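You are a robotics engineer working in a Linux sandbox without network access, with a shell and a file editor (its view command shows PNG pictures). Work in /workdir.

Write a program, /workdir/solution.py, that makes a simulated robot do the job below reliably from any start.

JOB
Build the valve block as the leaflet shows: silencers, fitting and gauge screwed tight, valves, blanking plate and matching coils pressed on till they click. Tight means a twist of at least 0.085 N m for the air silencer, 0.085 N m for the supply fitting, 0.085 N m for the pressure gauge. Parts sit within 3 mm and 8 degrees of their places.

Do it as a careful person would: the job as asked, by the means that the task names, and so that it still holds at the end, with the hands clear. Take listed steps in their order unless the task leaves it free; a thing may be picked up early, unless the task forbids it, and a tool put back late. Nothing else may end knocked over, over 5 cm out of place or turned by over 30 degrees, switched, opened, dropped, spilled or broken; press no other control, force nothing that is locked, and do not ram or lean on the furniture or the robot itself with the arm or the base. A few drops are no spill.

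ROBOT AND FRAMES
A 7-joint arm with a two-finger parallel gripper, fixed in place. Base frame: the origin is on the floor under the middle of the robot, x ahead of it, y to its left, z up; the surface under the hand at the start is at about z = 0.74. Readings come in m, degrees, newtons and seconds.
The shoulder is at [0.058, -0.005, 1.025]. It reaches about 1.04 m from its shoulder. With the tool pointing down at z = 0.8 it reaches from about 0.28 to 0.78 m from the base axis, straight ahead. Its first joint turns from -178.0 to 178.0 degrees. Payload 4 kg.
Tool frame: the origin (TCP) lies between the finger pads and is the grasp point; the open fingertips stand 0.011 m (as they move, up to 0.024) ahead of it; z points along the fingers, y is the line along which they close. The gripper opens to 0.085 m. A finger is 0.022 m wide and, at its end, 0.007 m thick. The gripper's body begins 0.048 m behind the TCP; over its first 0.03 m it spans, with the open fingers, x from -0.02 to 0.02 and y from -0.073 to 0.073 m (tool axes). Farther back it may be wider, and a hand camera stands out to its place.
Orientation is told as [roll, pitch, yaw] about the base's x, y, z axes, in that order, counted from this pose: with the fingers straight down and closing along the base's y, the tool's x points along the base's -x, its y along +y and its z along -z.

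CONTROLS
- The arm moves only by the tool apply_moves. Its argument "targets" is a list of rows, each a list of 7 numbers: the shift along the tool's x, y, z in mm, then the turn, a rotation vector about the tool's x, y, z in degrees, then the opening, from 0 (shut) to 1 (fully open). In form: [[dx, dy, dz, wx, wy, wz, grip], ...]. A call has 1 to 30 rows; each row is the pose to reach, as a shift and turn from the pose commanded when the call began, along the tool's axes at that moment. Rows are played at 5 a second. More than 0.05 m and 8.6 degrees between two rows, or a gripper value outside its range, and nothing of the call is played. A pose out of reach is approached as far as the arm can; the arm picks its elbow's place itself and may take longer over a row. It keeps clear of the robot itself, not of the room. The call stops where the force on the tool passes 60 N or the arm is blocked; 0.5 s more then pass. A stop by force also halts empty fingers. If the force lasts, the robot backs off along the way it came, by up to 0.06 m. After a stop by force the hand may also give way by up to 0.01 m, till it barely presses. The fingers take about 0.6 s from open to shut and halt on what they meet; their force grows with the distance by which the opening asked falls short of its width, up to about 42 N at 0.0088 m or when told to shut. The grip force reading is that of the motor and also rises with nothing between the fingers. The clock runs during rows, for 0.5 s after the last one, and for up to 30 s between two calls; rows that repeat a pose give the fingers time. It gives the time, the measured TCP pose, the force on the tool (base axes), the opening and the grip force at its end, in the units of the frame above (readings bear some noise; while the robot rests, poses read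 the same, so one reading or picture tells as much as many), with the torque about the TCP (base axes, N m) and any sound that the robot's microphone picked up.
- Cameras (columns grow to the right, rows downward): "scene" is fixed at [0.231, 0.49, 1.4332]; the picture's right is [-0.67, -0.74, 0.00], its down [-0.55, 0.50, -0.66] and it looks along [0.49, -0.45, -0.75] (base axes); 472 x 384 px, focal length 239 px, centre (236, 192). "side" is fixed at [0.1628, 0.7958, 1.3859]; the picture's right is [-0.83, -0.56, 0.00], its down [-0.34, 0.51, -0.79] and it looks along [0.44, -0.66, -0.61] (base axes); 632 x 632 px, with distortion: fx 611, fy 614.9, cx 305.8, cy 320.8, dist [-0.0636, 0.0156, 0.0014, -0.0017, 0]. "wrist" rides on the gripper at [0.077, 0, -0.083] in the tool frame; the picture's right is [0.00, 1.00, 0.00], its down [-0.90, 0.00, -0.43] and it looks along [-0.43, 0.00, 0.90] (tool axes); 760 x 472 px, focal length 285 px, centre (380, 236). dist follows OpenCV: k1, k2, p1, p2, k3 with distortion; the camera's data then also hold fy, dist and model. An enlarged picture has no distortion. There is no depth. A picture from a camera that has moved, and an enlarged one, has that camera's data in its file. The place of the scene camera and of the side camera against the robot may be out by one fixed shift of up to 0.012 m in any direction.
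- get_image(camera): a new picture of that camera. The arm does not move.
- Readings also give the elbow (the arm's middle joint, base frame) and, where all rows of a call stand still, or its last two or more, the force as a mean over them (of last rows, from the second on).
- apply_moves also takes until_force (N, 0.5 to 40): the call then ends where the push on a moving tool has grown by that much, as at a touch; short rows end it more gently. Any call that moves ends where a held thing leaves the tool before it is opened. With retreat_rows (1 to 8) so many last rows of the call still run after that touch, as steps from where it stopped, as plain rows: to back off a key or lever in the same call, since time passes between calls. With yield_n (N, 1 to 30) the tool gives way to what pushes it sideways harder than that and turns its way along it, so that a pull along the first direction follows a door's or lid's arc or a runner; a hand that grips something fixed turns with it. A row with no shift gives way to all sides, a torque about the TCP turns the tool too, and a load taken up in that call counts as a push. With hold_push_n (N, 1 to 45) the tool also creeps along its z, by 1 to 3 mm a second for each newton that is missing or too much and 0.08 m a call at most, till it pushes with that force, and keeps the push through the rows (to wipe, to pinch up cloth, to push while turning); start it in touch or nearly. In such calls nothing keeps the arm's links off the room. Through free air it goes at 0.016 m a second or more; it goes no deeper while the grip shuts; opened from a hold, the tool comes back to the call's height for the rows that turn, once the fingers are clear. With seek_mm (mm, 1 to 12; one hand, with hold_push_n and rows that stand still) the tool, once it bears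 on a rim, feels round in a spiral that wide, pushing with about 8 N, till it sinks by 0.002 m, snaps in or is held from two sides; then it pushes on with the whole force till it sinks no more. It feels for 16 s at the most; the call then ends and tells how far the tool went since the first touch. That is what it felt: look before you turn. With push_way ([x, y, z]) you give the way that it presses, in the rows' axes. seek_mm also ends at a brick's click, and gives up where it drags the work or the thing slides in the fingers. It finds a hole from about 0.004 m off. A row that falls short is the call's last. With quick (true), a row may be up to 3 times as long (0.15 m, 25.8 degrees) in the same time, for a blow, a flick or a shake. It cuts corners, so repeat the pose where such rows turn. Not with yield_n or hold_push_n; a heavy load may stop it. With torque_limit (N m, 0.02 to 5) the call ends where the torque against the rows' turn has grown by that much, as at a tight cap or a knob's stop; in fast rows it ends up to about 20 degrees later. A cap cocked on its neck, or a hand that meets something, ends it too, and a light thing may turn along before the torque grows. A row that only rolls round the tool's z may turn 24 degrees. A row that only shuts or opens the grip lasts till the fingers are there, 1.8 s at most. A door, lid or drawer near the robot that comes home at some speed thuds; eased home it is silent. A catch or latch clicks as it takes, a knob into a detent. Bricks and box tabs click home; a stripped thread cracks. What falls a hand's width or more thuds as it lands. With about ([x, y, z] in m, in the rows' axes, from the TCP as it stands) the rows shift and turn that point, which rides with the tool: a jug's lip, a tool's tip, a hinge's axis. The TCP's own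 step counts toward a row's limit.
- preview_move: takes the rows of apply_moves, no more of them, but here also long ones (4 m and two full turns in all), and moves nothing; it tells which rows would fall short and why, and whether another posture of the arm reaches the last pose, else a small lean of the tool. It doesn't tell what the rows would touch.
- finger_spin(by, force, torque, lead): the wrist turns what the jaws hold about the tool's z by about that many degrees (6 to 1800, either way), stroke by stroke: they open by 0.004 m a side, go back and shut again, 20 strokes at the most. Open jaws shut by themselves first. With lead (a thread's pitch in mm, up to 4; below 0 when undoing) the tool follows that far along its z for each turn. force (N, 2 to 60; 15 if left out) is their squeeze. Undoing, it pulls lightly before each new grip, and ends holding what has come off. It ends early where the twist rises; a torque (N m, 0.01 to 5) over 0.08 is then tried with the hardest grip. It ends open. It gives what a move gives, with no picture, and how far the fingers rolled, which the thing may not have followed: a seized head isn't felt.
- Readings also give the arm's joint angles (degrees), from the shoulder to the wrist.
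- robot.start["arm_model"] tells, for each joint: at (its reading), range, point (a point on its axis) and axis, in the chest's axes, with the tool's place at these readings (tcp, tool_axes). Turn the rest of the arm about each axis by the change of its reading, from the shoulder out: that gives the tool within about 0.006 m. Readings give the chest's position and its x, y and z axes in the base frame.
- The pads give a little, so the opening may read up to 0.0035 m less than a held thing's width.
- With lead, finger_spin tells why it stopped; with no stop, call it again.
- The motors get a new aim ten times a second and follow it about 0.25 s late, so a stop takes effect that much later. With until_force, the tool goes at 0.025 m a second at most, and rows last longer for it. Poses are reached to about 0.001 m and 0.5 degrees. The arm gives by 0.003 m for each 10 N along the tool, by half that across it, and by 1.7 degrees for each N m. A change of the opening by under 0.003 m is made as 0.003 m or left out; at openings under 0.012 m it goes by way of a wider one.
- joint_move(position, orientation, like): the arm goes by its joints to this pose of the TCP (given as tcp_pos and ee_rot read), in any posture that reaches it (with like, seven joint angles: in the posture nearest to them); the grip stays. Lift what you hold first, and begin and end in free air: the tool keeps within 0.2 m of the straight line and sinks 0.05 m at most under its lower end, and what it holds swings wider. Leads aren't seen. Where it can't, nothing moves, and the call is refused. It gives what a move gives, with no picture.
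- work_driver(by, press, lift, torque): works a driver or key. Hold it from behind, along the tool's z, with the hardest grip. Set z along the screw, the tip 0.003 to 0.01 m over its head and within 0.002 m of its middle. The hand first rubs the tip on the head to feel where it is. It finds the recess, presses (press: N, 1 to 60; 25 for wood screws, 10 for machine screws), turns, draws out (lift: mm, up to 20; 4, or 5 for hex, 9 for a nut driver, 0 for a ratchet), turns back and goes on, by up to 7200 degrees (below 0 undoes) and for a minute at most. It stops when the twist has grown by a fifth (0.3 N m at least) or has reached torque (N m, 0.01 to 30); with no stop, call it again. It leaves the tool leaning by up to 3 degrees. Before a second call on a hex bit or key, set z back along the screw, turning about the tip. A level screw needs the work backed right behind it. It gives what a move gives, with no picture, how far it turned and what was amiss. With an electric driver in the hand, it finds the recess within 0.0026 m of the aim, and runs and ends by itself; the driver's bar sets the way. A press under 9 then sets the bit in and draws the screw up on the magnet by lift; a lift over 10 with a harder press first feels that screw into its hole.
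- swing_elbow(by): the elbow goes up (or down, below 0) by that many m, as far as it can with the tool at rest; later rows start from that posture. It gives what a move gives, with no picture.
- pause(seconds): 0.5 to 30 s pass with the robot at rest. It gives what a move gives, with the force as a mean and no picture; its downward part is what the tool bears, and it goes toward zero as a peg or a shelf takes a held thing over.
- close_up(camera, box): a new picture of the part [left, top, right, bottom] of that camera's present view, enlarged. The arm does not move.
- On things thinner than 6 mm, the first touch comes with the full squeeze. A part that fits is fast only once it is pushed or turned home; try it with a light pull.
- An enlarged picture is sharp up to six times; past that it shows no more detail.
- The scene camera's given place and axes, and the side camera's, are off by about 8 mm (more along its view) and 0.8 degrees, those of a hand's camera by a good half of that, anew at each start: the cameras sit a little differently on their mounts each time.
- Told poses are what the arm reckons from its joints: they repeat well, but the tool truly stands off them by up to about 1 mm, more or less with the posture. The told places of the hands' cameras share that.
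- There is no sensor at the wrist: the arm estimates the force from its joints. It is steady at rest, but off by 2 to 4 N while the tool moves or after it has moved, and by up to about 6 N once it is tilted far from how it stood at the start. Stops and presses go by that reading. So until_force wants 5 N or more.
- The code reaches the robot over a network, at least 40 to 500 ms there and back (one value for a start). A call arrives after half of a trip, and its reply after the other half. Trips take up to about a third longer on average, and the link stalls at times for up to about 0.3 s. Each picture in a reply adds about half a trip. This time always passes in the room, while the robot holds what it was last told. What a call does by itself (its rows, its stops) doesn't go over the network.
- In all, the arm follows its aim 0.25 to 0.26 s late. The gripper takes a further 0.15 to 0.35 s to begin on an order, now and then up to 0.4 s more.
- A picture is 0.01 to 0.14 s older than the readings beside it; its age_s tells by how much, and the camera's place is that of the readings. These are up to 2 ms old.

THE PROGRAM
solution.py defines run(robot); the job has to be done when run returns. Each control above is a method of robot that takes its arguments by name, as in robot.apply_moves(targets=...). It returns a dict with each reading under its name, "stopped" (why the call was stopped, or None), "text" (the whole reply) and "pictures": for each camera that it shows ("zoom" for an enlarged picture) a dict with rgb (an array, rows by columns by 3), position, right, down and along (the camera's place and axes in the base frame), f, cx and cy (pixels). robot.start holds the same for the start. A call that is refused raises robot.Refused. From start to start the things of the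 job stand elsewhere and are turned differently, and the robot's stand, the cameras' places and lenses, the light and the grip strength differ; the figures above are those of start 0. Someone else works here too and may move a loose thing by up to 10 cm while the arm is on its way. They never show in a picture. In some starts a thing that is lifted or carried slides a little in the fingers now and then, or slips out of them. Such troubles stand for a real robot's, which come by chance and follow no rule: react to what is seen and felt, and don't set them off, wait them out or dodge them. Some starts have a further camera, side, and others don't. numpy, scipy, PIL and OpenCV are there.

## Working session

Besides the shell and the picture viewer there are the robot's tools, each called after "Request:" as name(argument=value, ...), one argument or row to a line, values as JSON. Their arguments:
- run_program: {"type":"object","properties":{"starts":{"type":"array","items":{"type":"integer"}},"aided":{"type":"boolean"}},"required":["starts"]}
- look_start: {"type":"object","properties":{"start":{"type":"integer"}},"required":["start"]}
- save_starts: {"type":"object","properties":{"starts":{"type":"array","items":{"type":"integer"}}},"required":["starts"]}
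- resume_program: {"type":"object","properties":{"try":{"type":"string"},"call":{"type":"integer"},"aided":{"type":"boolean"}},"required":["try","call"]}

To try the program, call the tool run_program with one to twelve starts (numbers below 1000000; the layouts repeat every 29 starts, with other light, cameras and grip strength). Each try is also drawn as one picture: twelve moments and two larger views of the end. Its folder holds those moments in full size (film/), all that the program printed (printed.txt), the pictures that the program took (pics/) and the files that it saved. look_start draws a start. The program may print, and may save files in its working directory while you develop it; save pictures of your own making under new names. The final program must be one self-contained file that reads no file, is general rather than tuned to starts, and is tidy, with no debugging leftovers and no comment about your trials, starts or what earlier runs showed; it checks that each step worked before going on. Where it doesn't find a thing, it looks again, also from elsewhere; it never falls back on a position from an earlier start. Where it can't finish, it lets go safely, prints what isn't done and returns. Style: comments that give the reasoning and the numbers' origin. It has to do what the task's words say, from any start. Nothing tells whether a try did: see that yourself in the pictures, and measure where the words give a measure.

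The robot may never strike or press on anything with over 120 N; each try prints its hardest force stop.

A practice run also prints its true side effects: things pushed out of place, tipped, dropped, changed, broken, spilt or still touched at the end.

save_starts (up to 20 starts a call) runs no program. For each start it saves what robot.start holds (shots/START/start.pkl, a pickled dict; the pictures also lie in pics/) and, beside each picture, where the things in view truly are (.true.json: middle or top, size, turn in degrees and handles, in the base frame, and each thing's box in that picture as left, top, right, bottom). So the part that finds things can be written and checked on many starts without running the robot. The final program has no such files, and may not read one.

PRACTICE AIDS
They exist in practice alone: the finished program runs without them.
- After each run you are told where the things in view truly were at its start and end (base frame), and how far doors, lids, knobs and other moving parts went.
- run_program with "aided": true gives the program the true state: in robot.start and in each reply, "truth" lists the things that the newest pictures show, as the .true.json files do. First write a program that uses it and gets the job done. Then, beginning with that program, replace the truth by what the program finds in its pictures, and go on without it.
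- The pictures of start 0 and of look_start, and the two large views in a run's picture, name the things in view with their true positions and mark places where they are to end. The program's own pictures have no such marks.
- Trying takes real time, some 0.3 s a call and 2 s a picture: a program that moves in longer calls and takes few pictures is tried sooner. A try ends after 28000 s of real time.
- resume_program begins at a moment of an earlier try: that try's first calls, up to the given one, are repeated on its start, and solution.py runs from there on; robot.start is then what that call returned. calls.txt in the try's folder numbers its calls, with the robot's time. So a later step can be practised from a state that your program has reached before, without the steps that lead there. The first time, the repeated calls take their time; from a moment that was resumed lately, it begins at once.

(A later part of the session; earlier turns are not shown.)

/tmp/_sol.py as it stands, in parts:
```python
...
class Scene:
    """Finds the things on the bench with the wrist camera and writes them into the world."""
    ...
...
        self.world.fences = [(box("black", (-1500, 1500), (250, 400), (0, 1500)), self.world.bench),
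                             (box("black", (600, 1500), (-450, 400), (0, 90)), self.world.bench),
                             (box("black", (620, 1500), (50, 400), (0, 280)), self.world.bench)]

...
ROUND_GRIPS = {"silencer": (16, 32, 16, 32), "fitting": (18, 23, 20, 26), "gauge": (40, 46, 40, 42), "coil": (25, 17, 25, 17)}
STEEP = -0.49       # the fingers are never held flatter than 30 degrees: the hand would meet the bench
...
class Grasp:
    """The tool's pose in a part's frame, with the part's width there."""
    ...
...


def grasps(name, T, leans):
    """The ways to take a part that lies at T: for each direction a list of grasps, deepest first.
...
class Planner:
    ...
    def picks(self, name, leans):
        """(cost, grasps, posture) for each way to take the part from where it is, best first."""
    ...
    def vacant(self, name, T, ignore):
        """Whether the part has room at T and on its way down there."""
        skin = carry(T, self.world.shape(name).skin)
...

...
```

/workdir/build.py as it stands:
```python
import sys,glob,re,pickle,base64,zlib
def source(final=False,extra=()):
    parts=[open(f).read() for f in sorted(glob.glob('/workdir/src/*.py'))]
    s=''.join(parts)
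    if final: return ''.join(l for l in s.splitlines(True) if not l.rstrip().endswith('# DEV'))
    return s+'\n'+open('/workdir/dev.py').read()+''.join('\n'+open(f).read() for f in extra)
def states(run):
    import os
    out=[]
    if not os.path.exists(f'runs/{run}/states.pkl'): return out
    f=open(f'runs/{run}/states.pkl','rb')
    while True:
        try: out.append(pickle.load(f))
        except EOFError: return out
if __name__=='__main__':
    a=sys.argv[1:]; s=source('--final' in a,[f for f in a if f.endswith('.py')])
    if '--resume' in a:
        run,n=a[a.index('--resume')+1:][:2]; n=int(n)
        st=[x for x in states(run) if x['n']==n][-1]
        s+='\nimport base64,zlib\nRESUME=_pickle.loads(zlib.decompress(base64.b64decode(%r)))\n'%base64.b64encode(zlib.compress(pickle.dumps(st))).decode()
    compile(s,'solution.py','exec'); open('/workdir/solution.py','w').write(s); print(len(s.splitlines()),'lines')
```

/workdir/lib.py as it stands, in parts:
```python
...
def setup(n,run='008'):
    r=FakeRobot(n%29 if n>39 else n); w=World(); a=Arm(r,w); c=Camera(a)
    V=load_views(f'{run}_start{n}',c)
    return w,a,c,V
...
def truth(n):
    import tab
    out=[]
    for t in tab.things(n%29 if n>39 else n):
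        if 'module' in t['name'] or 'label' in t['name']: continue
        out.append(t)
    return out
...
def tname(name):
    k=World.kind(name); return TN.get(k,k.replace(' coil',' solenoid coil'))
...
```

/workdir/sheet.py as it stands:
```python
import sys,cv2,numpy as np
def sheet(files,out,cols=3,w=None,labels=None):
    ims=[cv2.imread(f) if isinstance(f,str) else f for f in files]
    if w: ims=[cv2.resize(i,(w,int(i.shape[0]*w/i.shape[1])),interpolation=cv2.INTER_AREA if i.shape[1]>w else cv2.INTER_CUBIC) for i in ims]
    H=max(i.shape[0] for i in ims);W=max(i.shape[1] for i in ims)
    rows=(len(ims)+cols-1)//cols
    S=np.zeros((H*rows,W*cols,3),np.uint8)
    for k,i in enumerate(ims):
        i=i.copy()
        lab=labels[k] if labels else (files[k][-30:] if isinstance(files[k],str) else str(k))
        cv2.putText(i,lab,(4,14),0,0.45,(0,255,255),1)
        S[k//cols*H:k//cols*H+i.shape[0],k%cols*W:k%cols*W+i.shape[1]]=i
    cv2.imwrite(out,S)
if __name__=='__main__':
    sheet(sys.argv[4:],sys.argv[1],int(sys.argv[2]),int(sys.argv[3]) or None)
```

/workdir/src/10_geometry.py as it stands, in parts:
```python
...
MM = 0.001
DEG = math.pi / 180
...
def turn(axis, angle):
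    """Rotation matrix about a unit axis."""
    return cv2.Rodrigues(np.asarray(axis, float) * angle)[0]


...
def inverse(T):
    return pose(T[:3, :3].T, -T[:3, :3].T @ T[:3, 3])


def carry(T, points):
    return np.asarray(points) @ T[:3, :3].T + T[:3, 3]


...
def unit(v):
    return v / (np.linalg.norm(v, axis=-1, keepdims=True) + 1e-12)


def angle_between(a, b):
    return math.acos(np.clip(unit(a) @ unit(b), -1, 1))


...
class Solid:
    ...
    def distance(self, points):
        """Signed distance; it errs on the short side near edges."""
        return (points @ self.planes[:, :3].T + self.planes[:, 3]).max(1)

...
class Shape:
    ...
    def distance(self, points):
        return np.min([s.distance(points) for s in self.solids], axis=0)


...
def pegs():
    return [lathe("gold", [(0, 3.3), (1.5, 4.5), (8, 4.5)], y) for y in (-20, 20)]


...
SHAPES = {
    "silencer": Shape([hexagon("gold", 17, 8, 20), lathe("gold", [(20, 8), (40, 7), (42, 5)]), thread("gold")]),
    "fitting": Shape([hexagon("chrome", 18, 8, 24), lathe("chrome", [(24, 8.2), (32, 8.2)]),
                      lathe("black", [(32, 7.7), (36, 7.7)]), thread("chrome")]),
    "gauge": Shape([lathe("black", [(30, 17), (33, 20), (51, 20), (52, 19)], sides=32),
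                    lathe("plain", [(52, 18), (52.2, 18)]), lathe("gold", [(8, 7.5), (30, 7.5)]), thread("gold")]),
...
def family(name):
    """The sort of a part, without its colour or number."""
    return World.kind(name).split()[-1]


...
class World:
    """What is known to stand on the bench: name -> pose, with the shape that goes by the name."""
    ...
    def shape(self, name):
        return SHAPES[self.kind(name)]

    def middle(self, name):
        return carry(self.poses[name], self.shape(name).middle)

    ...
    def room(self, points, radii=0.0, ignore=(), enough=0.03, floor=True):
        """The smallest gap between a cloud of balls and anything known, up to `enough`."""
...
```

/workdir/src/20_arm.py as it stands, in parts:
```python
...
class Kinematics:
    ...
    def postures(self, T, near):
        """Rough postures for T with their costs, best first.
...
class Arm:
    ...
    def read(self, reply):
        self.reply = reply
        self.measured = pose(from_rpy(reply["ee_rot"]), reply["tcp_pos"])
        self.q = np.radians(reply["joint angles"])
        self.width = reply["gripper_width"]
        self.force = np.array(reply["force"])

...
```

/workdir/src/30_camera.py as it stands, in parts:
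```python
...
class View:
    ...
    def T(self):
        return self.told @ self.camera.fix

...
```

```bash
        self.opening = min(OPEN, width + 12 * MM)

    @classmethod
    def by_tips(cls, tips, approach, closing, width, cost):
        """From the place of the fingertips' middle and the width, both in mm."""
        axes = np.c_[np.cross(closing, approach), closing, approach]
        return cls(pose(axes, tips * MM - approach * fingertip(width * MM)), width * MM, cost)


def grasps(name, T, leans):
    """The ways to take a part that lies at T: for each direction a list of grasps, deepest first.

    A lean is the angle between the fingers and the part's axis; 0 takes it from its top.
    """
    R, kind, depths = T[:3, :3], family(name), (6, 3, 1, -0.5, -2, -3)
    if kind in ROUND_GRIPS:
        top_width, from_above, side_width, from_side = ROUND_GRIPS[kind]
        if abs(R[2, 2]) > 0.95:
            ways = [(turn(Z, a * DEG) @ Y, top_width, 0) for a in range(0, 180, 30 if kind != "fitting" else 60)]
        else:
            ways = [(unit(np.cross(Z, R[2])), side_width, 0)]
    else:
        from_above = from_side = 27 if kind == "valve" else 21
        ways = [(X, 20, 0), (X, 20, -7), (X, 20, 7), (Y, 76, 0)]
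    for (closing, width, y), lean, sign, flip in itertools.product(ways, leans, (1, -1), (1, -1)):
        approach, axial = turn(closing, sign * lean * DEG) @ -Z, lean in (0, 180)
        if approach @ R[2] < STEEP and not (axial and sign < 0) and (lean == 0 or y == 0):
            middle = y * Y + Z * ((from_side if lean else from_above) - 10 * math.cos(lean * DEG))
            cost = 0.2 * (width > 70) + 0.03 * abs(y)
            yield [Grasp.by_tips(middle + unit(approach * [1, 1, 0]) * depth * (not axial), approach, flip * closing, width,
                                 cost + 0.04 * (6 - depth)) for depth in ((6,) if axial else depths)]
    if 90 in leans and (abs(R[2, 2]) < 0.3 if kind in ROUND_GRIPS else abs(R[2, 0]) > 0.8):
        # A lying part can also be taken by its top and bottom, a valve or plate between its pegs.
        low, high = {"valve": (8, 38), "plate": (8, 24)}.get(kind) or (0, SHAPES[World.kind(name)].corners[:, 2].max() / MM)
        approach = -unit(R[2] * ([1, 1, 0] if kind in ROUND_GRIPS else X))
        for flip in (1, -1):
            yield [Grasp.by_tips(Z * (low + high) / 2 + approach * depth, approach, flip * Z, high - low, 0.8) for depth in (6, 4)]


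def resting_ways(name, R):
    """(cost, rotation) for the steady ways to rest on the bench that a part at R can be tilted to."""
    kind = family(name)
    if kind in ("valve", "plate"):
        return [(0, turn(Y, a * DEG)) for a in (90, -90)]
    rolls = np.arange(0, 360, 30) * DEG if abs(R[2, 2]) > 0.95 else [math.pi / 2 - math.atan2(R[2, 1], R[2, 0])]
    lying = [attitudes(World.kind(name))[kind == "coil"] @ turn(Z, roll) for roll in rolls[::3]]
    if kind == "coil":      # on its side it may roll away
        return [(0, np.eye(3))] + [(3, way) for way in lying if R[2, 2] < 0.5]
    return [(0, way) for way in lying]


class Move:
    """One pick and place, with the postures for both."""

    def __init__(self, cost, name, grasp, pick, place, destination, block):
        self.cost, self.name, self.grasp, self.pick, self.place = cost, name, grasp, pick, place
        self.destination, self.block = destination, block       # `block` is what takes the part; None is the bench


class Planner:
    BACK = 45 * MM      # the straight way in and out along the fingers
    HOVER = 12 * MM     # a held part stops this far above what is to take it
    ROOM = 2 * MM       # the least gap round the hand: the arm's 1 mm and as much for the pictures

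    def __init__(self, arm):
        self.arm, self.world = arm, arm.world

    def room(self, name, tool, grasp):
        """The least gap round the fingers, shut, open and on their way in, and the opening for that.

        They open by 6 mm a side, or by 3.5 mm where it is tight.  The bench only has to be cleared.
        """
        world, options = self.world, [(0, grasp.opening)]
        if world.hand_room(tool, grasp.width, list(world.poses)) > self.ROOM:
            shut = world.hand_room(tool, grasp.width, [name], 0.008, floor=False)
            for opening in (grasp.opening, grasp.width + 7 * MM):
                room = shut
                for back in (0, 0.012, 0.028, self.BACK):
                    if room > self.ROOM:
                        room = min(room, world.hand_room(shifted(tool, -back * tool[:3, 2]), opening, [name], 0.008, floor=False))
                options.append((min(room, (opening - grasp.width) / 2 + 2 * MM), opening))
                if room > 5 * MM:
                    break
        return max(options)

    def stand(self, name, T, depths, near=None):
        """(cost, grasps, posture) for holding the part at T by the deepest grasp that has room, or None."""
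        if not self.arm.kin.postures(T @ depths[0].tool, self.arm.q):
            return None
        for k, grasp in enumerate(depths):
            tool = T @ grasp.tool
            room = self.room(name, tool, grasp)[0]
            if room > self.ROOM:
                found = self.arm.posture(tool, [shifted(tool, 0.01 * Z)], near)
                return found and (0.5 * found[0] + 100 * (0.008 - room) + 2 * (1 + tool[2, 2]) ** 2, depths[k:], found[1])
        return None

    def picks(self, name, leans):
        """(cost, grasps, posture) for each way to take the part from where it is, best first."""
        T, shape, found = self.world.poses[name], self.world.shape(name), []
        for depths in grasps(name, T, leans):
            hand = Hand.at(depths[0].opening)
            if (shape.distance(carry(depths[0].tool, hand.points)) - hand.radii).min() > self.ROOM:
                found.append(self.stand(name, T, depths))
        return sorted(filter(None, found), key=lambda f: f[0] + f[1][0].cost)

    def vacant(self, name, T, ignore):
        """Whether the part has room at T and on its way down there."""
        skin = carry(T, self.world.shape(name).skin)
        return self.world.room(np.vstack([skin, skin + 0.02 * Z]), 0, [name, *ignore], floor=False) > self.ROOM

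    def best(self, name, picks, destinations, block, check=None):
        """The cheapest move to one of the (cost, pose) destinations from which `check` gives a way on, or None."""
        pairs, best, checked = [], None, {}
        for (pick_cost, depths, pick), (place_cost, T) in itertools.product(picks[:40], destinations):
            tool = T @ depths[0].tool
            rough = self.arm.kin.postures(tool, pick) if tool[2, 2] < STEEP else []
            if rough:
                cost = pick_cost + place_cost
                pairs.append((cost + depths[0].cost + 0.5 * rough[0][0] + 2 * (1 + tool[2, 2]) ** 2, cost, depths, pick, T))
        for least, cost, depths, pick, T in sorted(pairs, key=lambda p: p[0])[:300]:
            if best and least > best.cost - 0.1:
                break
            stand = self.stand(name, T, depths, pick) if checked.get(id(T), True) else None
            if stand and (best is None or cost + stand[0] + stand[1][0].cost < best.cost):
                checked[id(T)] = checked.get(id(T)) or not check or bool(self.supposing(name, T, check))
                if checked[id(T)]:
                    best = Move(cost + stand[0] + stand[1][0].cost, name, stand[1][0], pick, stand[2], T, block)
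        return best

    def supposing(self, name, T, step):
        """What `step` gives if the part lay at T, or, with None, were not there."""
        before = dict(self.world.poses)
        self.world.poses = {other: U for other, U in {**before, name: T}.items() if U is not None}
        try:
            return step()
        finally:
            self.world.poses = before

    @staticmethod
    def turned(name, T):
        """A place with all the turns about its axis that make no difference to the part."""
        step = {"valve": 360, "plate": 180}.get(family(name), 30)
        return [T @ flat_pose(0, 0, 0, a * DEG) for a in range(0, 360, step)]

    def to_goal(self, name, goal, block):
        """Straight from where the part is to its place, held from above."""
        picks = self.picks(name, [0]) if self.vacant(name, goal, [block]) else []
        return self.best(name, picks, [(0, T) for T in self.turned(name, goal)], block)

    def to_holder(self, name, then, picks=None):
        """Stand the part in its holder, so that the step `then` becomes possible."""
        if family(name) == "coil":
            return None
        block = "fitting holder" if family(name) in THREADED else "valve holder"
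        holes = SHAPES[block].holes[:, :3]
        picks, destinations = picks or self.picks(name, (0, 15, 30, 38, 45, 52, 60)), []
        for seat in (holes if family(name) in THREADED else (holes[::2] + holes[1::2]) / 2) if picks else ():
            for yaw in (0, math.pi) if family(name) == "valve" else (0,):
                T = self.world.poses[block] @ flat_pose(*(seat - SHANK * Z), yaw)
                onward = self.vacant(name, T, [block]) and self.supposing(name, T, then)
                if onward:
                    destinations += [(onward.cost, U) for U in self.turned(name, T)]
        return self.best(name, picks, destinations, block)

    def free_spots(self, name, count, avoid):
        """Roomy places on the bench, well in from its edge, at an easy reach and away from the point `avoid`."""
        world, spots = self.world, []
        for point in carry(world.bench, [(x, y, 0.012) for x in np.arange(-0.48, 0.49, 0.02) for y in np.arange(-0.2, 0.1, 0.02)]):
            out = np.linalg.norm((point - self.arm.kin.shoulder)[:2])
            room = world.room(point[None], 0, [name], 0.09, floor=False)
            edge = 0.25 + carry(inverse(world.bench), point)[1]
            if room > 0.6 * world.shape(name).radius + 0.012 and (avoid is None or np.linalg.norm(point - avoid) > 0.13):
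                spots.append((12 * (0.09 - room) + 6 * max(0, out - 0.58) + 6 * max(0, 0.09 - edge)
                              + 0.6 * np.linalg.norm(point - world.middle(name)), point))
        kept = []
        for cost, point in sorted(spots, key=lambda s: s[0]):
            if len(kept) < count and all(np.linalg.norm(point - other) > 0.07 for _, other in kept):
                kept.append((cost, point))
        return kept

    def to_bench(self, name, then=None, picks=None, avoid=None):
        """Lay the part down elsewhere, turned so that the step `then` becomes possible."""
        shape, R = self.world.shape(name), self.world.poses[name][:3, :3]
        picks, destinations = picks or self.picks(name, (0, 30, 45, 60, 75, 90, 105, 120, 135, 150, 180)), []
        spots = self.free_spots(name, 3, avoid) if picks else []
        for (way_cost, way), (cost, point), yaw in itertools.product(resting_ways(name, R), spots, np.arange(0, 360, 30) * DEG):
            height, turned = BENCH_Z - ((shape.corners - shape.middle) @ way[2]).min(), turn(Z, yaw) @ way
            T = pose(turned, np.r_[point[:2], height] - turned @ shape.middle)
            if self.vacant(name, T, []):
                onward = self.supposing(name, T, lambda: self.picks(name, (0, 45)))
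                destinations.append((way_cost + cost + (onward[0][0] if onward else 2), T))
        return self.best(name, picks, destinations, None, then)

    def next_move(self, name, goal, block):
        """The next move that brings a part nearer to its place.

        A part that lies on its side is taken with slanting fingers, stood in its holder and taken again
        from above.  Where there is no room for that, it is first laid down in the open; where it cannot
        be taken at all, a neighbour is moved away.
        """
        def direct():
            return self.to_goal(name, goal, block)

        def upright():
            return direct() or self.to_holder(name, direct)

        move = upright() or self.to_bench(name, upright)
        if move:
            return move
        world, ends = self.world, np.array([self.world.middle(name), goal[:3, 3]])
        loose = [other for other in PARTS if other in world.poses and other not in [name, *world.fitted]]
        for distance, other in sorted((np.linalg.norm(ends - world.middle(other), axis=1).min(), other) for other in loose):
            if distance < 0.15 and self.supposing(other, None, lambda: upright() or self.to_bench(name, upright)):
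                move = self.to_bench(other, avoid=ends[0])
                if move:
                    return move
        move = self.to_bench(name)
        if not move:
            raise Trouble(f"there is no room to take the {name}")
        return move

    def set_down(self):
        """A move that frees the hand of what it holds, with the hold as it is, or None."""
        arm, name = self.arm, self.arm.held
        picks = [(0, [Grasp(inverse(arm.hold), arm.held_width)], arm.q)]
        anywhere = Move(0, name, None, None, None, None, None)
        return self.supposing(name, arm.T @ arm.hold, lambda: self.to_holder(name, lambda: anywhere, picks)
                              or self.to_bench(name, None, picks))
E
cat > src/80_hands.py <<'E'


# ---------------------------------------------------------------- picking, placing and fastening

# The task asks for 0.085 N m.  The fingers begin to slip on the silencer's cone at 0.2 to 0.3 N m.
TORQUE = 0.15
PITCH = 1.3         # mm; a G 1/4 thread has 1.34
GIVE = 0.3 * MM     # the arm gives by this much for each newton along the tool


class Hands:
    """Carries out the planner's moves and checks each stage."""

    def __init__(self, scene, planner):
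        self.scene, self.planner = scene, planner
        self.camera, self.arm, self.world = scene.camera, scene.arm, scene.world

    def go_near(self, T, q):
        self.arm.travel(*self.arm.kin.reach(T, q))

    def go_straight(self, T, **options):
        return self.arm.line(self.arm.kin.reach(T, self.arm.q)[0], **options)

    def back_off(self, by, **options):
        goal = shifted(self.arm.T, by)
        return self.go_straight(goal, **options) or self.go_straight(goal, **options)

    def grip(self, name, grasp, q):
        """Close the fingers on a part where it lies."""
        arm, world = self.arm, self.world
        shape, T = world.shape(name), world.poses[name]
        tool = T @ grasp.tool
        back = -Planner.BACK * tool[:3, 2]
        arm.grip(self.planner.room(name, tool, grasp)[1])
        self.go_near(shifted(tool, back), q)
        # A last look, from the very posture of the grasp: it may have been moved in the meantime.
        guess = best_fit(name, [T], leeway(1.5, 0.3, 0.3, 2), [self.camera.take_of(carry(T, shape.corners))])
        log("pre-grasp", name, round(guess.support, 2), round(guess.seen, 2), (guess.moved / ([MM] * 3 + [DEG] * 3)).round(1))  # DEV
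        seen = same_roll(guess.T, T) if family(name) in ROUND_GRIPS else guess.T
        if guess.support < (0.5 if name == "fitting" else 0.62) or gap(seen, T)[1] > 10 * DEG:
            raise Trouble(f"the {name} is not as it was")
        world.poses[name], tool = seen, seen @ grasp.tool
        self.go_straight(shifted(tool, 0.5 * back))
        if not arm.line(tool, until_force=10):
            raise Trouble(f"the fingers met something on their way to the {name}")
        opening = arm.opening
        arm.grip(0)
        if not -5 * MM < arm.width - grasp.width < 3 * MM:      # the pads give by up to 3.5 mm
            arm.grip(opening)
            raise Trouble(f"the {name} was not gripped as planned")
        arm.held, arm.hold, arm.held_width = name, inverse(grasp.tool), arm.width
        del world.poses[name]

    def pick(self, move):
        self.grip(move.name, move.grasp, move.pick)
        self.back_off(0.03 * Z, speed=0.06)

    def check_hold(self, view):
        """Measure how the part sits in the fingers; between flat pads it can slide and tip."""
        arm, name, hold = self.arm, self.arm.held, self.arm.hold
        sigma = np.array([1.5 * MM, 0.5 * MM, 3 * MM, 1 * DEG, 5 * DEG, 1 * DEG])
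        guess, enough = best_fit(name, [hold], sigma, [view], True), 0.6 if name == "fitting" else 0.8
        if guess.support < enough:
            slides = [pose(turn(Y, a * DEG), (x * MM, 0, z * MM)) @ hold for x in (-6, 0, 6) for z in (0, 7) for a in (-16, 0, 16)]
            guess = max(guess, best_fit(name, slides, 2 * sigma, [view], True), key=lambda g: g.support)
        arm.hold = view.hold = same_roll(guess.T, hold) if family(name) in ROUND_GRIPS else guess.T
        log("hold", name, round(guess.support, 2), round(guess.seen, 2), ((carry(arm.hold, guess.shape.middle) - carry(hold, guess.shape.middle)) / MM).round(1), (rotvec(arm.hold[:3, :3] @ hold[:3, :3].T) / DEG).round(1))  # DEV

    def hover(self, move):
        """Bring the held part over its place and line it up by a picture of both.  Gives its pose there."""
        arm, world, T, shape = self.arm, self.world, move.destination, self.world.shape(move.name)
        above = (travel_in(move.name, move.block) + Planner.HOVER) * Z
        self.go_near(shifted(T @ inverse(arm.hold), above), move.place)
        view = self.camera.take_of(np.vstack([carry(arm.T @ arm.hold, shape.corners), carry(T, shape.corners)]),
                                   0.03 if move.block else 0.008)
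        self.check_hold(view)
        if move.block:
            block = Guess(move.block, world.poses[move.block], leeway(1.5, 0.2, 0.05, 0.3))
            fit([block], [view], (3, 2, 1.2, 0.8))
            log("block", move.block, round(block.support, 2), round(block.seen, 2), (block.moved / ([MM] * 3 + [DEG] * 3)).round(1))  # DEV
            if block.support < 0.5:
                self.scene.locate_block(move.block)
                raise Trouble(f"the {move.block} is not as it was")
            T = block.T @ inverse(world.poses[move.block]) @ T
        tool = T @ inverse(arm.hold)
        if gap(tool, T @ move.grasp.tool)[1] > 30 * DEG or world.hand_room(tool, arm.width, floor=False) < 0:
            raise Trouble(f"the {move.name} has slid too far in the fingers")
        return T

    def height(self, T):
        """How far the held part is above its pose T."""
        return (self.arm.measured @ self.arm.hold - T)[2, 3]

    def lower(self, move, T):
        """Bring the part down until it bears on something."""
        tool = T @ inverse(self.arm.hold)
        self.go_straight(shifted(tool, (travel_in(move.name, move.block) + 4 * MM) * Z))
        self.arm.line(shifted(tool, -0.5 * MM * Z), until_force=7)
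        log("lowered", move.name, move.block, round(self.height(T) / MM, 1))  # DEV

    def feel_for_hole(self, T):
        """Circle on the rim until the part drops in.  Gives T moved to where that was."""
        arm = self.arm
        arm.line(rest=2, hold_push_n=10, seek_mm=4, push_way=(-arm.T[2, :3]).tolist())
        arm.T = arm.measured
        log("felt", round(self.height(T) / MM, 1), ((arm.measured @ arm.hold - T)[:2, 3] / MM).round(1))  # DEV
        return shifted(T, (arm.measured @ arm.hold - T)[:3, 3] * [1, 1, 0])

    def let_go(self, name, T):
        arm = self.arm
        arm.held, self.world.poses[name] = None, T
        arm.grip(self.planner.room(name, arm.T, Grasp(None, arm.held_width))[1])
        self.back_off(-Planner.BACK * arm.T[:3, 2])

    def enter(self, move, went_in):
        """Bring the held part to its place; `went_in` tries and tells whether it is in.  Gives its pose there."""
        for attempt in range(3):
            T = self.hover(move)
            self.lower(move, T)
            if went_in(T):
                return T
            if attempt:     # first a second look, then by feel
                self.lower(move, T)
                T = self.feel_for_hole(T)
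                if went_in(T):
                    return T
            self.go_straight(shifted(T @ inverse(self.arm.hold), (travel_in(move.name, move.block) + Planner.HOVER) * Z), speed=0.06)
        raise Trouble(f"the {move.name} did not go into its place")

    def put(self, move):
        """Lay the held part on the bench or stand it in its holder (on the rim it would be 8 mm high)."""
        self.let_go(move.name, self.enter(move, lambda T: not move.block or self.height(T) < 4 * MM))

    def press(self, T):
        """Press the held part home.  Tells whether it clicked.

        Push fits take up to 30 N; aiming 35 N's worth of give below the seat presses with that much at
        the least, and cannot drive the part far through the fingers.
        """
        arm, clicks = self.arm, self.arm.clicks
        if self.height(T) > 12 * MM:        # a coil that stands on top of its stem
            return False
        tool = T @ inverse(arm.hold)
        arm.line(shifted(tool, -35 * GIVE * Z), speed=0.025, rest=2)
        log("pressed", arm.held, round(self.height(T) / MM, 1), arm.force, arm.clicks - clicks)  # DEV
        arm.line(pose(tool[:3, :3], np.r_[tool[:2, 3], arm.measured[2, 3]]))
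        return arm.clicks > clicks

    def screw(self, name, T):
        """Spin the part that stands in its hole until it is tight."""
        arm = self.arm
        arm.held, self.world.poses[name] = None, T
        tight = 0
        for by in (1440, 360, 360, 360):        # it takes about three turns
            arm.call("finger_spin", by=by, force=15, torque=TORQUE, lead=PITCH)
            arm.opening = arm.width
            tight += "torque asked for" in (arm.reply["stopped"] or "")
            if tight == 2:      # the second try shows that the first stop was the seat
                break
        log("screwed", name, tight, round(self.height(T) / MM, 1))  # DEV
        self.back_off(-Planner.BACK * arm.T[:3, 2])
        if tight < 2:
            raise Trouble(f"the {name} did not come tight")

    def recover(self):
        """After any trouble: get the hand empty and into free air."""
        arm, world = self.arm, self.world
        for _ in range(2):
            if arm.held:
                try:
                    self.back_off(0.03 * Z, speed=0.06)
                    move = self.planner.set_down()
                    if move:
                        self.put(move)
                except Trouble as trouble:
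                    print(f"While setting down: {trouble}.")
        if arm.held:        # the last way: straight down until it bears on something
            name, arm.held = arm.held, None
            arm.line(pose(arm.T[:3, :3], np.r_[arm.T[:2, 3], BENCH_Z]), until_force=6)
            self.let_go(name, arm.T @ arm.hold)
        if world.hand_room(arm.T, arm.width) < 0.012:
            self.back_off(-Planner.BACK * arm.T[:3, 2])
E
cat > src/90_job.py <<'E'


# ---------------------------------------------------------------- the job

def seat(x, y, top):
    """A part's pose on what takes it, from the place (mm) of the hole or stem and the height it rests at."""
    return pose(None, np.array([x, y, top]) * MM)


# The leaflet's steps in their order: part -> (what takes it, its pose on that).  The ports with the
# coloured rings face the front; the valves stand with their stems to the rear.
STATIONS = {"blue": -13, "red": 27, "yellow": 67}
STEPS = {name: ("manifold", seat(x, y, 32 - 8)) for name, x, y in
         [("silencer 1", -110, 26), ("silencer 2", -110, -26), ("fitting", -60, -26), ("gauge", -60, 24),
          *((colour + " valve", x, 0) for colour, x in STATIONS.items()), ("plate", 107, 0)]}
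STEPS.update({colour + " coil": (colour + " valve", seat(0, 22, 38)) for colour in STATIONS})


class Job:
    TRIES = 14      # for each part; up to three are regular moves

    def __init__(self, robot):
        self.world = World()
        self.arm = Arm(robot, self.world)
        self.camera = Camera(self.arm)
        self.scene = Scene(self.camera)
        self.planner = Planner(self.arm)
        self.hands = Hands(self.scene, self.planner)
        self.fastened = set()       # the parts that have clicked or come tight

    def goal(self, name):
        block, on_block = STEPS[name]
        return self.world.poses[block] @ on_block

    def has_entered(self, name):
        """Whether the part already stands in its hole or on its stem."""
        T, goal = self.world.poses[name], self.goal(name)
        off = (T - goal)[:3, 3]
        askew = gap(T, goal)[1] if family(name) == "valve" else angle_between(T[:3, 2], Z)
        return np.hypot(*off[:2]) < 3 * MM and off[2] < travel_in(name, STEPS[name][0]) and askew < 8 * DEG

    def fasten(self, name, move):
        """Screw or press the held part home; with a move, it is first carried to its place."""
        hands, T = self.hands, self.goal(name)
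        if family(name) in THREADED:
            if move:    # it drops about 4 mm into the hole before the thread bears
                T = hands.enter(move, lambda T: hands.height(T) < 6 * MM)
            hands.screw(name, T)
        else:
            if move:
                T = hands.enter(move, hands.press)
            else:
                T = same_roll(T, self.arm.T @ self.arm.hold)
                if not hands.press(T) and name not in self.fastened:
                    hands.let_go(name, T)
                    raise Trouble(f"the {name} did not click")
            hands.let_go(name, T)
        self.fastened.add(name)

    def inspect(self, name):
        """Look at a fastened part from where the hand is, and if in doubt from two more sides."""
        world, shape = self.world, self.world.shape(name)
        world.poses[name] = self.goal(name)
        if not self.scene.sits_right(name, *STEPS[name], [self.camera.take_of(carry(self.goal(name), shape.corners), 0.03)]):
            views = self.scene.views_of(world.middle(name), shape.radius + 0.05, ignore=[name])
            if not self.scene.sits_right(name, *STEPS[name], views):
                raise Trouble(f"the {name} does not sit right")

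    def advance(self, name):
        """Make one move toward fitting the part.  Tells whether it now stands in its holder."""
        block = STEPS[name][0]
        if self.has_entered(name):
            picks = self.planner.picks(name, [0])
            if not picks:
                raise Trouble(f"there is no room to take the {name}")
            self.hands.grip(name, picks[0][1][0], picks[0][2])
            move = None
        else:
            move = self.planner.next_move(name, self.goal(name), block)
            if move.name != name:
                self.scene.locate(move.name)
                move = self.planner.to_bench(move.name, avoid=self.world.middle(name)) or move
            log("== move", move.name, "->", move.block, "cost", round(move.cost, 1), "lean", round(angle_between(move.grasp.tool[:3, 2], -Z) / DEG), "w", move.grasp.width, move.destination[:3, 3])  # DEV
            self.hands.pick(move)
            if move.block != block:
                self.hands.put(move)
                return move.block is not None
        self.fasten(name, move)
        self.inspect(name)
        self.world.fitted.append(name)
        return False

    def fit_part(self, name):
        placed, troubles = False, 0
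        for _ in range(self.TRIES):
            checkpoint(self, name)  # DEV
            try:
                if not placed:
                    self.scene.locate(name)
                    log("== at", name, self.world.middle(name), round(angle_between(self.world.poses[name][:3, 2], Z) / DEG))  # DEV
                placed = self.advance(name)
                if name in self.world.fitted:
                    return
            except Trouble as trouble:
                print(f"Trying again: {trouble}.")
                log("TROUBLE", trouble)  # DEV
                placed, troubles = False, troubles + 1
                self.hands.recover()
                if troubles % 3 == 0:       # something round it may not be as it is thought to be
                    self.scene.search(self.scene.scan())
        raise Trouble(f"the {name} could not be fitted")

    def final_check(self):
        """The parts that do not sit right, seen from three sides."""
        views = self.scene.views_of(self.world.middle("manifold"), 0.12, 3, ["manifold", *self.world.fitted], 0.4)
        return [name for name in STEPS if not self.scene.sits_right(name, *STEPS[name], views)]

    def run(self):
        if not self.world.poses:  # DEV
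            pass  # DEV
        self.scene.survey() if not RESUME else restore(self)  # DEV
        for name in STEPS:
            if name not in self.world.fitted:
                self.fit_part(name)
        doubtful = self.final_check()
        log("== final", doubtful)  # DEV


def run(robot):
    robot = _Resumed(robot) if RESUME else robot  # DEV
    job = Job(robot)
    try:
        job.run()
    except Trouble as trouble:
        print(f"Giving up: {trouble}.")
    missing = [name for name in STEPS if name not in job.world.fitted]
    print("Not done: " + ", ".join(missing) if missing else "The valve block is built.")
E
cat >> dev.py <<'E'
def checkpoint(job,label):
    w=job.world; s=job.arm.robot.start; p=dict(s['pictures']['wrist']); p['rgb']=np.zeros_like(p['rgb'])
    st=dict(n=_N[0],label=label,poses=dict(w.poses),fitted=list(w.fitted),bench=w.bench,fix=job.camera.fix,colour=job.camera.bench_colour,T=job.arm.T,opening=job.arm.opening,fastened=set(job.fastened),q=job.arm.q,
            start={**{k:s[k] for k in('arm_model','chest axes','chest position')},'pictures':{'wrist':p}})
    p['rgb']=np.broadcast_to(np.uint8(0),p['rgb'].shape); st['start']['pictures']['wrist']={k:v for k,v in p.items() if k!='rgb'}; st['shape']=p['rgb'].shape
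    with open('states.pkl','ab') as f: _pickle.dump(st,f)
    log('== checkpoint',_N[0],label)
def restore(job,st=None):
    st=st or RESUME; w=job.world; w.poses=dict(st['poses']); w.fitted=list(st['fitted']); w.bench=st['bench']; job.camera.fix=st['fix']; job.camera.bench_colour=st['colour']; job.arm.T=st['T']; job.arm.opening=st['opening']; job.fastened=set(st['fastened'])
    job.scene.set_fences()
E
python3 - <<'E'
s=open('/workdir/dev.py').read()
s=s.replace("def __init__(s,robot): s._r=robot; s.start={**robot.start,**RESUME['start']}; _N[0]=RESUME['n']","def __init__(s,robot): s._r=robot; s.start={**robot.start,**RESUME['start']}; _N[0]=RESUME['n']; s.start['pictures']['wrist']['rgb']=np.zeros(RESUME['shape'],np.uint8)")
open('/workdir/dev.py','w').write(s)
f='/workdir/src/60_scene.py'; s=open(f).read()
a=s.index('        # The partition stands'); b=s.index('        self.search(views)\n',a)
fence=s[a:b]
s=s[:a]+'        self.set_fences()\n        self.search(views)\n\n    def set_fences(self):\n'+fence.replace('        # The partition stands right behind the bench, the packing table with its tall things at its right end.','        """The partition stands right behind the bench, the packing table with its tall things at its right end."""')+s[b+len('        self.search(views)\n'):]
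open(f,'w').write(s)
E
python3 build.py && sed -n 1,60p src/60_scene.py | tail -28
cat > t2.py <<'E'
from lib import *
import lib; lib.log=lambda *a:0
for n in map(int,sys.argv[1:]):
    w,a,c,V=setup(n); w.bench,w.poses,c.bench_colour,G=pickle.load(open(f'close008_{n}.pkl','rb')); Scene(c).set_fences()
    for k in PARTS:
        T=w.poses[k]
        if 'coil' in k: T=flat_pose(*T[:2,3],.74,0)
        low=carry(T,w.shape(k).corners)[:,2].min()
        w.poses[k]=shifted(T,Z*(.74-low)) if low<.7415 else T
    P=Planner(a)
    for name,(block,S) in STEPS.items():
        goal=w.poses[block]@S; t=time.time(); out=[]
        for k in range(5):
            try: m=P.next_move(name,goal,block)
            except Trouble as e: out.append('NONE'); break
            out.append(f'{m.name if m.name!=name else ""}>{m.block} {m.cost:.1f} {angle_between(m.grasp.tool[:3,2],-Z)/DEG:.0f}'); w.poses[m.name]=m.destination
            if m.block==block: break
        print(n,name,out,round(time.time()-t,1))
        w.poses[name]=goal; w.fitted.append(name)
E
python3 t2.py 0 21 > /tmp/a & python3 t2.py 10 > /tmp/b; wait; cat /tmp/a /tmp/b
```

```text
1934 lines
        else:
            raise Trouble("the bench was not found")
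        self.set_bench(bench, wide)
        blocks = [find_block(name, wide, bench.T[:2, 3], 0.65, within=self.world.on_bench)[0][1] for name in BLOCKS]
        fit(blocks, wide, (10, 7, 5, 4))
        self.world.poses.update({g.name: g.T for g in blocks})
        self.world.poses["leaflet"] = find_leaflet(self.world.bench, wide).T
        views = self.scan()
        self.calibrate(blocks, wide + views)
        self.set_bench(bench, wide)
        self.world.poses["leaflet"] = find_leaflet(self.world.bench, wide).T
        self.set_fences()
        self.search(views)

    def set_fences(self):
        """The partition stands right behind the bench, the packing table with its tall things at its right end."""
        self.world.fences = [(box("black", (-1500, 1500), (250, 400), (0, 1500)), self.world.bench),
                             (box("black", (600, 1500), (-450, 400), (0, 90)), self.world.bench),
                             (box("black", (620, 1500), (50, 400), (0, 280)), self.world.bench)]

    def set_bench(self, bench, views):
        fit([bench], views, (15, 10, 6, 4))
        faces_robot = bench.T[:2, 1] @ bench.T[:2, 3] > 0
        self.world.bench = bench.T if faces_robot else bench.T @ flat_pose(0, 0, 0, math.pi)
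        front = carry(self.world.bench, [(x, y, 0) for x in np.arange(-0.5, 0.5, 0.01) for y in np.arange(-0.23, 0, 0.01)])
        colours = np.vstack([v.sample(v.rgb, v.project(front[~v.hidden(front)])[None])[0] for v in views
                             if not v.hidden(front).all()]) + 1.0
        self.camera.bench_colour = np.median(colours / colours[:, 1:2], axis=0)
0 silencer 1 ['>fitting holder 1.8 60', '>manifold 0.4 0'] 0.8
0 silencer 2 ['>None 1.9 120', '>fitting holder 1.6 45', '>manifold 0.4 0'] 2.0
0 fitting ['>None 1.0 90', '>fitting holder 2.6 45', '>manifold 0.9 0'] 4.4
0 gauge ['>None 1.1 105', '>fitting holder 1.3 38', '>manifold 0.3 0'] 2.8
0 blue valve ['>None 1.6 90', '>valve holder 2.6 45', '>manifold 0.8 0'] 5.1
0 red valve ['>valve holder 3.0 52', '>manifold 0.8 0'] 1.2
0 yellow valve ['>valve holder 2.8 52', '>manifold 0.9 0'] 1.3
0 plate ['NONE'] 3.2
0 blue coil ['>blue valve 0.3 0'] 0.3
0 red coil ['>red valve 0.4 0'] 0.2
0 yellow coil ['>yellow valve 0.3 0'] 0.2
21 silencer 1 ['>None 2.3 120', '>fitting holder 1.5 45', '>manifold 0.2 0'] 3.8
21 silencer 2 ['>None 1.4 90', '>fitting holder 1.5 45', '>manifold 0.2 0'] 4.2
21 fitting ['>fitting holder 3.5 60', '>manifold 0.9 0'] 3.1
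21 gauge ['NONE'] 0.1
21 blue valve ['>valve holder 3.1 60', '>manifold 0.8 0'] 1.7
21 red valve ['>valve holder 2.8 52', '>manifold 0.8 0'] 1.9
21 yellow valve ['>valve holder 2.6 45', '>manifold 0.8 0'] 2.2
21 plate ['>manifold 1.1 0'] 0.2
21 blue coil ['>blue valve 0.4 0'] 0.3
21 red coil ['>red valve 0.4 0'] 0.3
21 yellow coil ['>yellow valve 0.4 0'] 0.3
10 silencer 1 ['>fitting holder 1.9 45', '>manifold 0.3 0'] 1.5
10 silencer 2 ['>None 1.5 105', '>fitting holder 1.5 52', '>manifold 0.2 0'] 3.8
10 fitting ['>fitting holder 2.8 60', '>manifold 0.8 0'] 2.2
10 gauge ['>fitting holder 1.4 60', '>manifold 0.2 0'] 1.7
10 blue valve ['>valve holder 3.0 52', '>manifold 0.9 0'] 1.7
10 red valve ['>valve holder 2.9 38', '>manifold 0.9 0'] 1.7
10 yellow valve ['>valve holder 3.0 45', '>manifold 1.0 0'] 1.5
10 plate ['NONE'] 4.7
10 blue coil ['>blue valve 0.4 0'] 0.3
10 red coil ['>red valve 0.4 0'] 0.3
10 yellow coil ['>yellow valve 0.4 0'] 0.3
```

```bash
cd /workdir && cat > t6.py <<'E'
from lib import *
import lib; lib.log=lambda *a:0
ims=[]
for n,name in ((0,'plate'),(10,'plate'),(21,'gauge')):
    w,a,c,V=setup(n); w.bench,w.poses,c.bench_colour,G=pickle.load(open(f'close008_{n}.pkl','rb')); Scene(c).set_fences(); c.fix=pickle.load(open('cal008.pkl','rb'))[n][0] if 0 else c.fix
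    P=Planner(a); T=w.poses[name]; print(n,name,w.middle(name),T[2,:3],np.hypot(*T[:2,3]),[t for t in truth(n) if t['name']==tname(name)])
    for k in w.poses:
        if k!=name: 
            d=w.shape(k).distance(carry(inverse(w.poses[k])@T,w.shape(name).skin)).min()
            if d<.03: print('   near',k,round(d/MM,1))
    print('  picks',[(round(c,1),round(angle_between(g[0].tool[:3,2],-Z)/DEG),g[0].width) for c,g,q in P.picks(name,(0,30,45,60,75,90,105,120,135,150,180))])
    for d in grasps(name,T,(0,90)):
        print('    ',d[0].width,[round(P.room(name,T@g.tool,g)[0]/MM,1) for g in d],len(a.kin.postures(T@d[0].tool,a.q)))
    if name=='plate':
        for k,(b,S) in list(STEPS.items())[:7]: w.poses[k]=w.poses[b]@S
        goal=w.poses['manifold']@STEPS[name][1]
        print('  goal',goal[:3,3],P.vacant(name,goal,['manifold']),[(d[0].width,round(P.room(name,goal@d[0].tool,d[0])[0]/MM,1),len(a.kin.postures(goal@d[0].tool,a.q))) for d in grasps(name,goal,[0])])
E
python3 t6.py
```

```text
0 plate [ 0.6783 -0.0234  0.7567] [-0.0123 -0.0023  0.9999] 0.6787285425017842 [{'name': 'blanking plate', 'centre': [0.678, -0.022, 0.759], 'size': [0.02, 0.076, 0.024], 'yaw': -90.0, 'tilt': 0, 'foot_top_z': [0.747, 0.771], 'box': [546, 287, 572, 329]}]
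   near valve holder -6.6
  picks []
     0.02 [np.float64(0.6)] 15
     0.02 [np.float64(0.6)] 16
     0.02 [np.float64(0.6)] 14
     0.02 [np.float64(0.6)] 15
     0.02 [np.float64(0.6)] 15
     0.02 [np.float64(0.6)] 16
     0.076 [np.float64(0.6)] 17
     0.076 [np.float64(0.6)] 17
  goal [0.7047 0.2667 0.7632] True [(0.02, np.float64(1.5), 17), (0.02, np.float64(1.5), 17), (0.02, np.float64(3.0), 17), (0.02, np.float64(3.0), 17), (0.02, 0.0, 17), (0.02, 0.0, 17), (0.076, np.float64(3.0), 15), (0.076, np.float64(3.0), 15)]
10 plate [ 0.8707 -0.3048  0.753 ] [0.0074 0.0074 0.9999] 0.9224231369591099 [{'name': 'blanking plate', 'centre': [0.872, -0.304, 0.752], 'size': [0.02, 0.076, 0.024], 'yaw': 51.0, 'tilt': 0, 'foot_top_z': [0.74, 0.764], 'box': [293, 350, 327, 385]}]
  picks [(np.float64(0.4), 30, 0.02), (np.float64(0.6), 30, 0.02), (np.float64(0.6), 45, 0.02), (np.float64(0.8), 45, 0.02), (np.float64(1.2), 60, 0.02)]
     0.02 [8.0] 0
     0.02 [8.0] 0
     0.02 [8.0] 0
     0.02 [8.0] 0
     0.02 [8.0] 0
     0.02 [8.0] 0
     0.076 [6.5] 0
     0.076 [6.5] 0
  goal [ 0.7367 -0.0504  0.7638] True [(0.02, np.float64(1.5), 14), (0.02, np.float64(1.5), 13), (0.02, np.float64(3.0), 15), (0.02, np.float64(3.0), 14), (0.02, 0.0, 13), (0.02, 0.0, 12), (0.076, np.float64(3.0), 17), (0.076, np.float64(3.0), 17)]
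21 gauge [0.7625 0.4297 0.7588] [-0.0211  0.9998 -0.0061] 0.8815625469589984 [{'name': 'pressure gauge', 'centre': [0.762, 0.43, 0.76], 'size': [0.04, 0.04, 0.052], 'yaw': 106.0, 'tilt': 90, 'foot_top_z': [0.74, 0.78], 'box': [685, 318, 725, 347]}]
   near leaflet 27.2
  picks []
     0.04 [0.0, 0.0, 0.0, 0.0, 0.0, 0.0] 0
     0.04 [0.0, 0.0, 0.0, 0.0, 0.0, 0.0] 0
     0.0522 [0.0, 0.0] 0
     0.0522 [0.0, 0.0] 0
```

```bash
cd /workdir && cat > ed.py <<'E'
def sub(f,a,b,cnt=1):
    f=_f(f); s=open(f).read(); assert a in s,(f,a); open(f,'w').write(s.replace(a,b) if cnt==0 else s.replace(a,b,cnt))
def between(f,a,b,new):
    f=_f(f); s=open(f).read(); i=s.index(a); j=s.index(b,i) if b else len(s); open(f,'w').write(s[:i]+new+s[j:])
def _f(f):
    import glob
    return glob.glob(f'/workdir/src/{f}_*.py')[0] if isinstance(f,int) else f
E
python3 - <<'E'
from ed import *
between(70,'def grasps(name','def resting_ways','''def grasps(name, T, leans):
    """The ways to take a part that lies at T: for each direction a list of grasps, deepest first.

    A lean is the angle between the fingers and the part's axis; 0 takes it from its top.
    """
    R, kind = T[:3, :3], family(name)
    if kind in ROUND_GRIPS:
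        top_width, from_above, side_width, from_side = ROUND_GRIPS[kind]
        if abs(R[2, 2]) > 0.95:
            ways = [(turn(Z, a * DEG) @ Y, top_width, 0, 0) for a in range(0, 180, 30 if kind != "fitting" else 60)]
        else:       # only the gauge is thick enough for one finger to lie lower than the other
            ways = [(turn(Z, a * DEG) @ unit(np.cross(Z, R[2])), side_width, 0, 0.03 * abs(a))
                    for a in ((0, -20, 20) if kind == "gauge" else (0,))]
    else:
        from_above = from_side = 27 if kind == "valve" else 22
        ways = [(X, 20, 0, 0), (X, 20, -7, 0.1), (X, 20, 7, 0.1), (Y, 76, 0, 0.3)]
    for (closing, width, y, cost), lean, sign, flip in itertools.product(ways, leans, (1, -1), (1, -1)):
        approach, axial = turn(closing, sign * lean * DEG) @ -Z, lean in (0, 180)
        if approach @ R[2] < STEEP and not (axial and sign < 0) and (lean == 0 or y == 0):
            tips = (from_side if lean else from_above) - 10 * math.cos(lean * DEG)
            if lean <= 60 and kind != "coil":       # the 22 mm wide tips have to clear the holder
                tips = max(tips, 12 + 11 * math.sin(lean * DEG))
            deeper = approach if axial else unit(approach * [1, 1, 0])
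            yield [Grasp.by_tips(y * Y + tips * Z + depth * deeper, approach, flip * closing, width, cost + 0.04 * rank)
                   for rank, depth in enumerate((0, -2, -4) if axial else (6, 3, 1, -0.5, -2, -3))]
    if 90 in leans and (abs(R[2, 2]) < 0.3 if kind in ROUND_GRIPS else abs(R[2, 0]) > 0.8):
        # A lying part can also be taken by its top and bottom, a valve or plate between its pegs.
        low, high = {"valve": (8, 38), "plate": (8, 24)}.get(kind) or (0, SHAPES[World.kind(name)].corners[:, 2].max() / MM)
        down = -unit(R[2] * ([1, 1, 0] if kind in ROUND_GRIPS else X))
        for slant, flip in itertools.product((0, -20, 20, -35, 35, -50, 50), (1, -1)):
            approach = turn(Z, slant * DEG) @ down
            yield [Grasp.by_tips(Z * (low + high) / 2 + down * depth, approach, flip * Z, high - low, 0.8 + 0.1 * (6 - depth))
                   for depth in (6, 4, 2, 0)]


''')
E
python3 t2.py 0 21 3 > /tmp/a & python3 t2.py 10 5 12 > /tmp/b; wait; cat /tmp/a /tmp/b | grep -v coil
```

```text
0 silencer 1 ['>fitting holder 1.7 60', '>manifold 0.4 0'] 0.8
0 silencer 2 ['>None 1.8 120', '>fitting holder 1.4 45', '>manifold 0.4 0'] 2.0
0 fitting ['>None 1.0 90', '>fitting holder 2.4 45', '>manifold 0.9 0'] 4.5
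0 gauge ['>None 1.1 105', '>fitting holder 1.3 38', '>manifold 0.3 0'] 5.4
0 blue valve ['>None 1.7 90', '>valve holder 2.6 45', '>manifold 0.8 0'] 5.2
0 red valve ['>valve holder 3.1 52', '>manifold 0.9 0'] 1.3
0 yellow valve ['>valve holder 2.9 52', '>manifold 1.0 0'] 1.6
0 plate ['>manifold 1.4 0'] 0.2
21 silencer 1 ['>None 2.2 120', '>fitting holder 1.4 45', '>manifold 0.2 0'] 4.2
21 silencer 2 ['>None 1.3 90', '>fitting holder 1.4 45', '>manifold 0.2 0'] 5.6
21 fitting ['>fitting holder 3.3 60', '>manifold 0.9 0'] 3.2
21 gauge ['>None 2.3 90', '>fitting holder 1.1 45', '>manifold 0.2 0'] 7.0
21 blue valve ['>valve holder 3.1 60', '>manifold 0.8 0'] 1.8
21 red valve ['>valve holder 2.9 52', '>manifold 0.9 0'] 2.1
21 yellow valve ['>valve holder 2.7 30', '>manifold 0.9 0'] 2.4
21 plate ['>manifold 1.0 0'] 0.2
3 silencer 1 ['>None 1.9 90', '>fitting holder 1.4 52', '>manifold 0.2 0'] 4.2
3 silencer 2 ['>fitting holder 1.5 60', '>manifold 0.2 0'] 1.6
3 fitting ['>None 1.6 90', '>fitting holder 2.2 52', '>manifold 0.8 0'] 8.9
3 gauge ['>fitting holder 1.2 52', '>manifold 0.2 0'] 2.3
3 blue valve ['>manifold 0.9 0'] 0.2
3 red valve ['>manifold 1.0 0'] 0.2
3 yellow valve ['>valve holder 3.1 60', '>manifold 1.0 0'] 1.8
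3 plate ['>manifold 0.9 0'] 0.2
10 silencer 1 ['>fitting holder 1.7 45', '>manifold 0.3 0'] 1.4
10 silencer 2 ['>None 1.4 105', '>fitting holder 1.4 52', '>manifold 0.2 0'] 3.8
10 fitting ['>fitting holder 2.6 60', '>manifold 0.8 0'] 2.2
10 gauge ['>fitting holder 1.4 60', '>manifold 0.2 0'] 1.9
10 blue valve ['>valve holder 3.0 52', '>manifold 1.0 0'] 1.5
10 red valve ['>valve holder 3.0 38', '>manifold 1.0 0'] 1.7
10 yellow valve ['>valve holder 3.0 45', '>manifold 1.1 0'] 1.5
10 plate ['>valve holder 2.5 30', '>manifold 1.4 0'] 1.6
5 silencer 1 ['>fitting holder 1.4 60', '>manifold 0.1 0'] 1.4
5 silencer 2 ['>fitting holder 1.4 52', '>manifold 0.1 0'] 1.6
5 fitting ['>fitting holder 2.3 52', '>manifold 0.7 0'] 4.2
5 gauge ['>fitting holder 1.9 52', '>manifold 0.1 0'] 1.8
5 blue valve ['>valve holder 2.3 38', '>manifold 0.7 0'] 1.4
5 red valve ['>valve holder 2.9 45', '>manifold 0.8 0'] 1.6
5 yellow valve ['>valve holder 2.7 45', '>manifold 0.8 0'] 3.1
5 plate ['>manifold 0.9 0'] 0.1
12 silencer 1 ['>None 1.8 120', '>fitting holder 1.4 52', '>manifold 0.3 0'] 2.0
12 silencer 2 ['>fitting holder 1.4 52', '>manifold 0.2 0'] 0.7
12 fitting ['>fitting holder 2.4 52', '>manifold 0.8 0'] 1.4
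12 gauge ['>fitting holder 1.3 52', '>manifold 0.2 0'] 1.1
12 blue valve ['>valve holder 3.4 52', '>manifold 0.8 0'] 1.8
12 red valve ['>valve holder 2.8 52', '>manifold 0.9 0'] 1.5
12 yellow valve ['>valve holder 2.6 38', '>manifold 0.8 0'] 2.1
12 plate ['>manifold 1.0 0'] 0.2
```

```bash
cd /workdir
python3 build.py
```

```text
1939 lines
```

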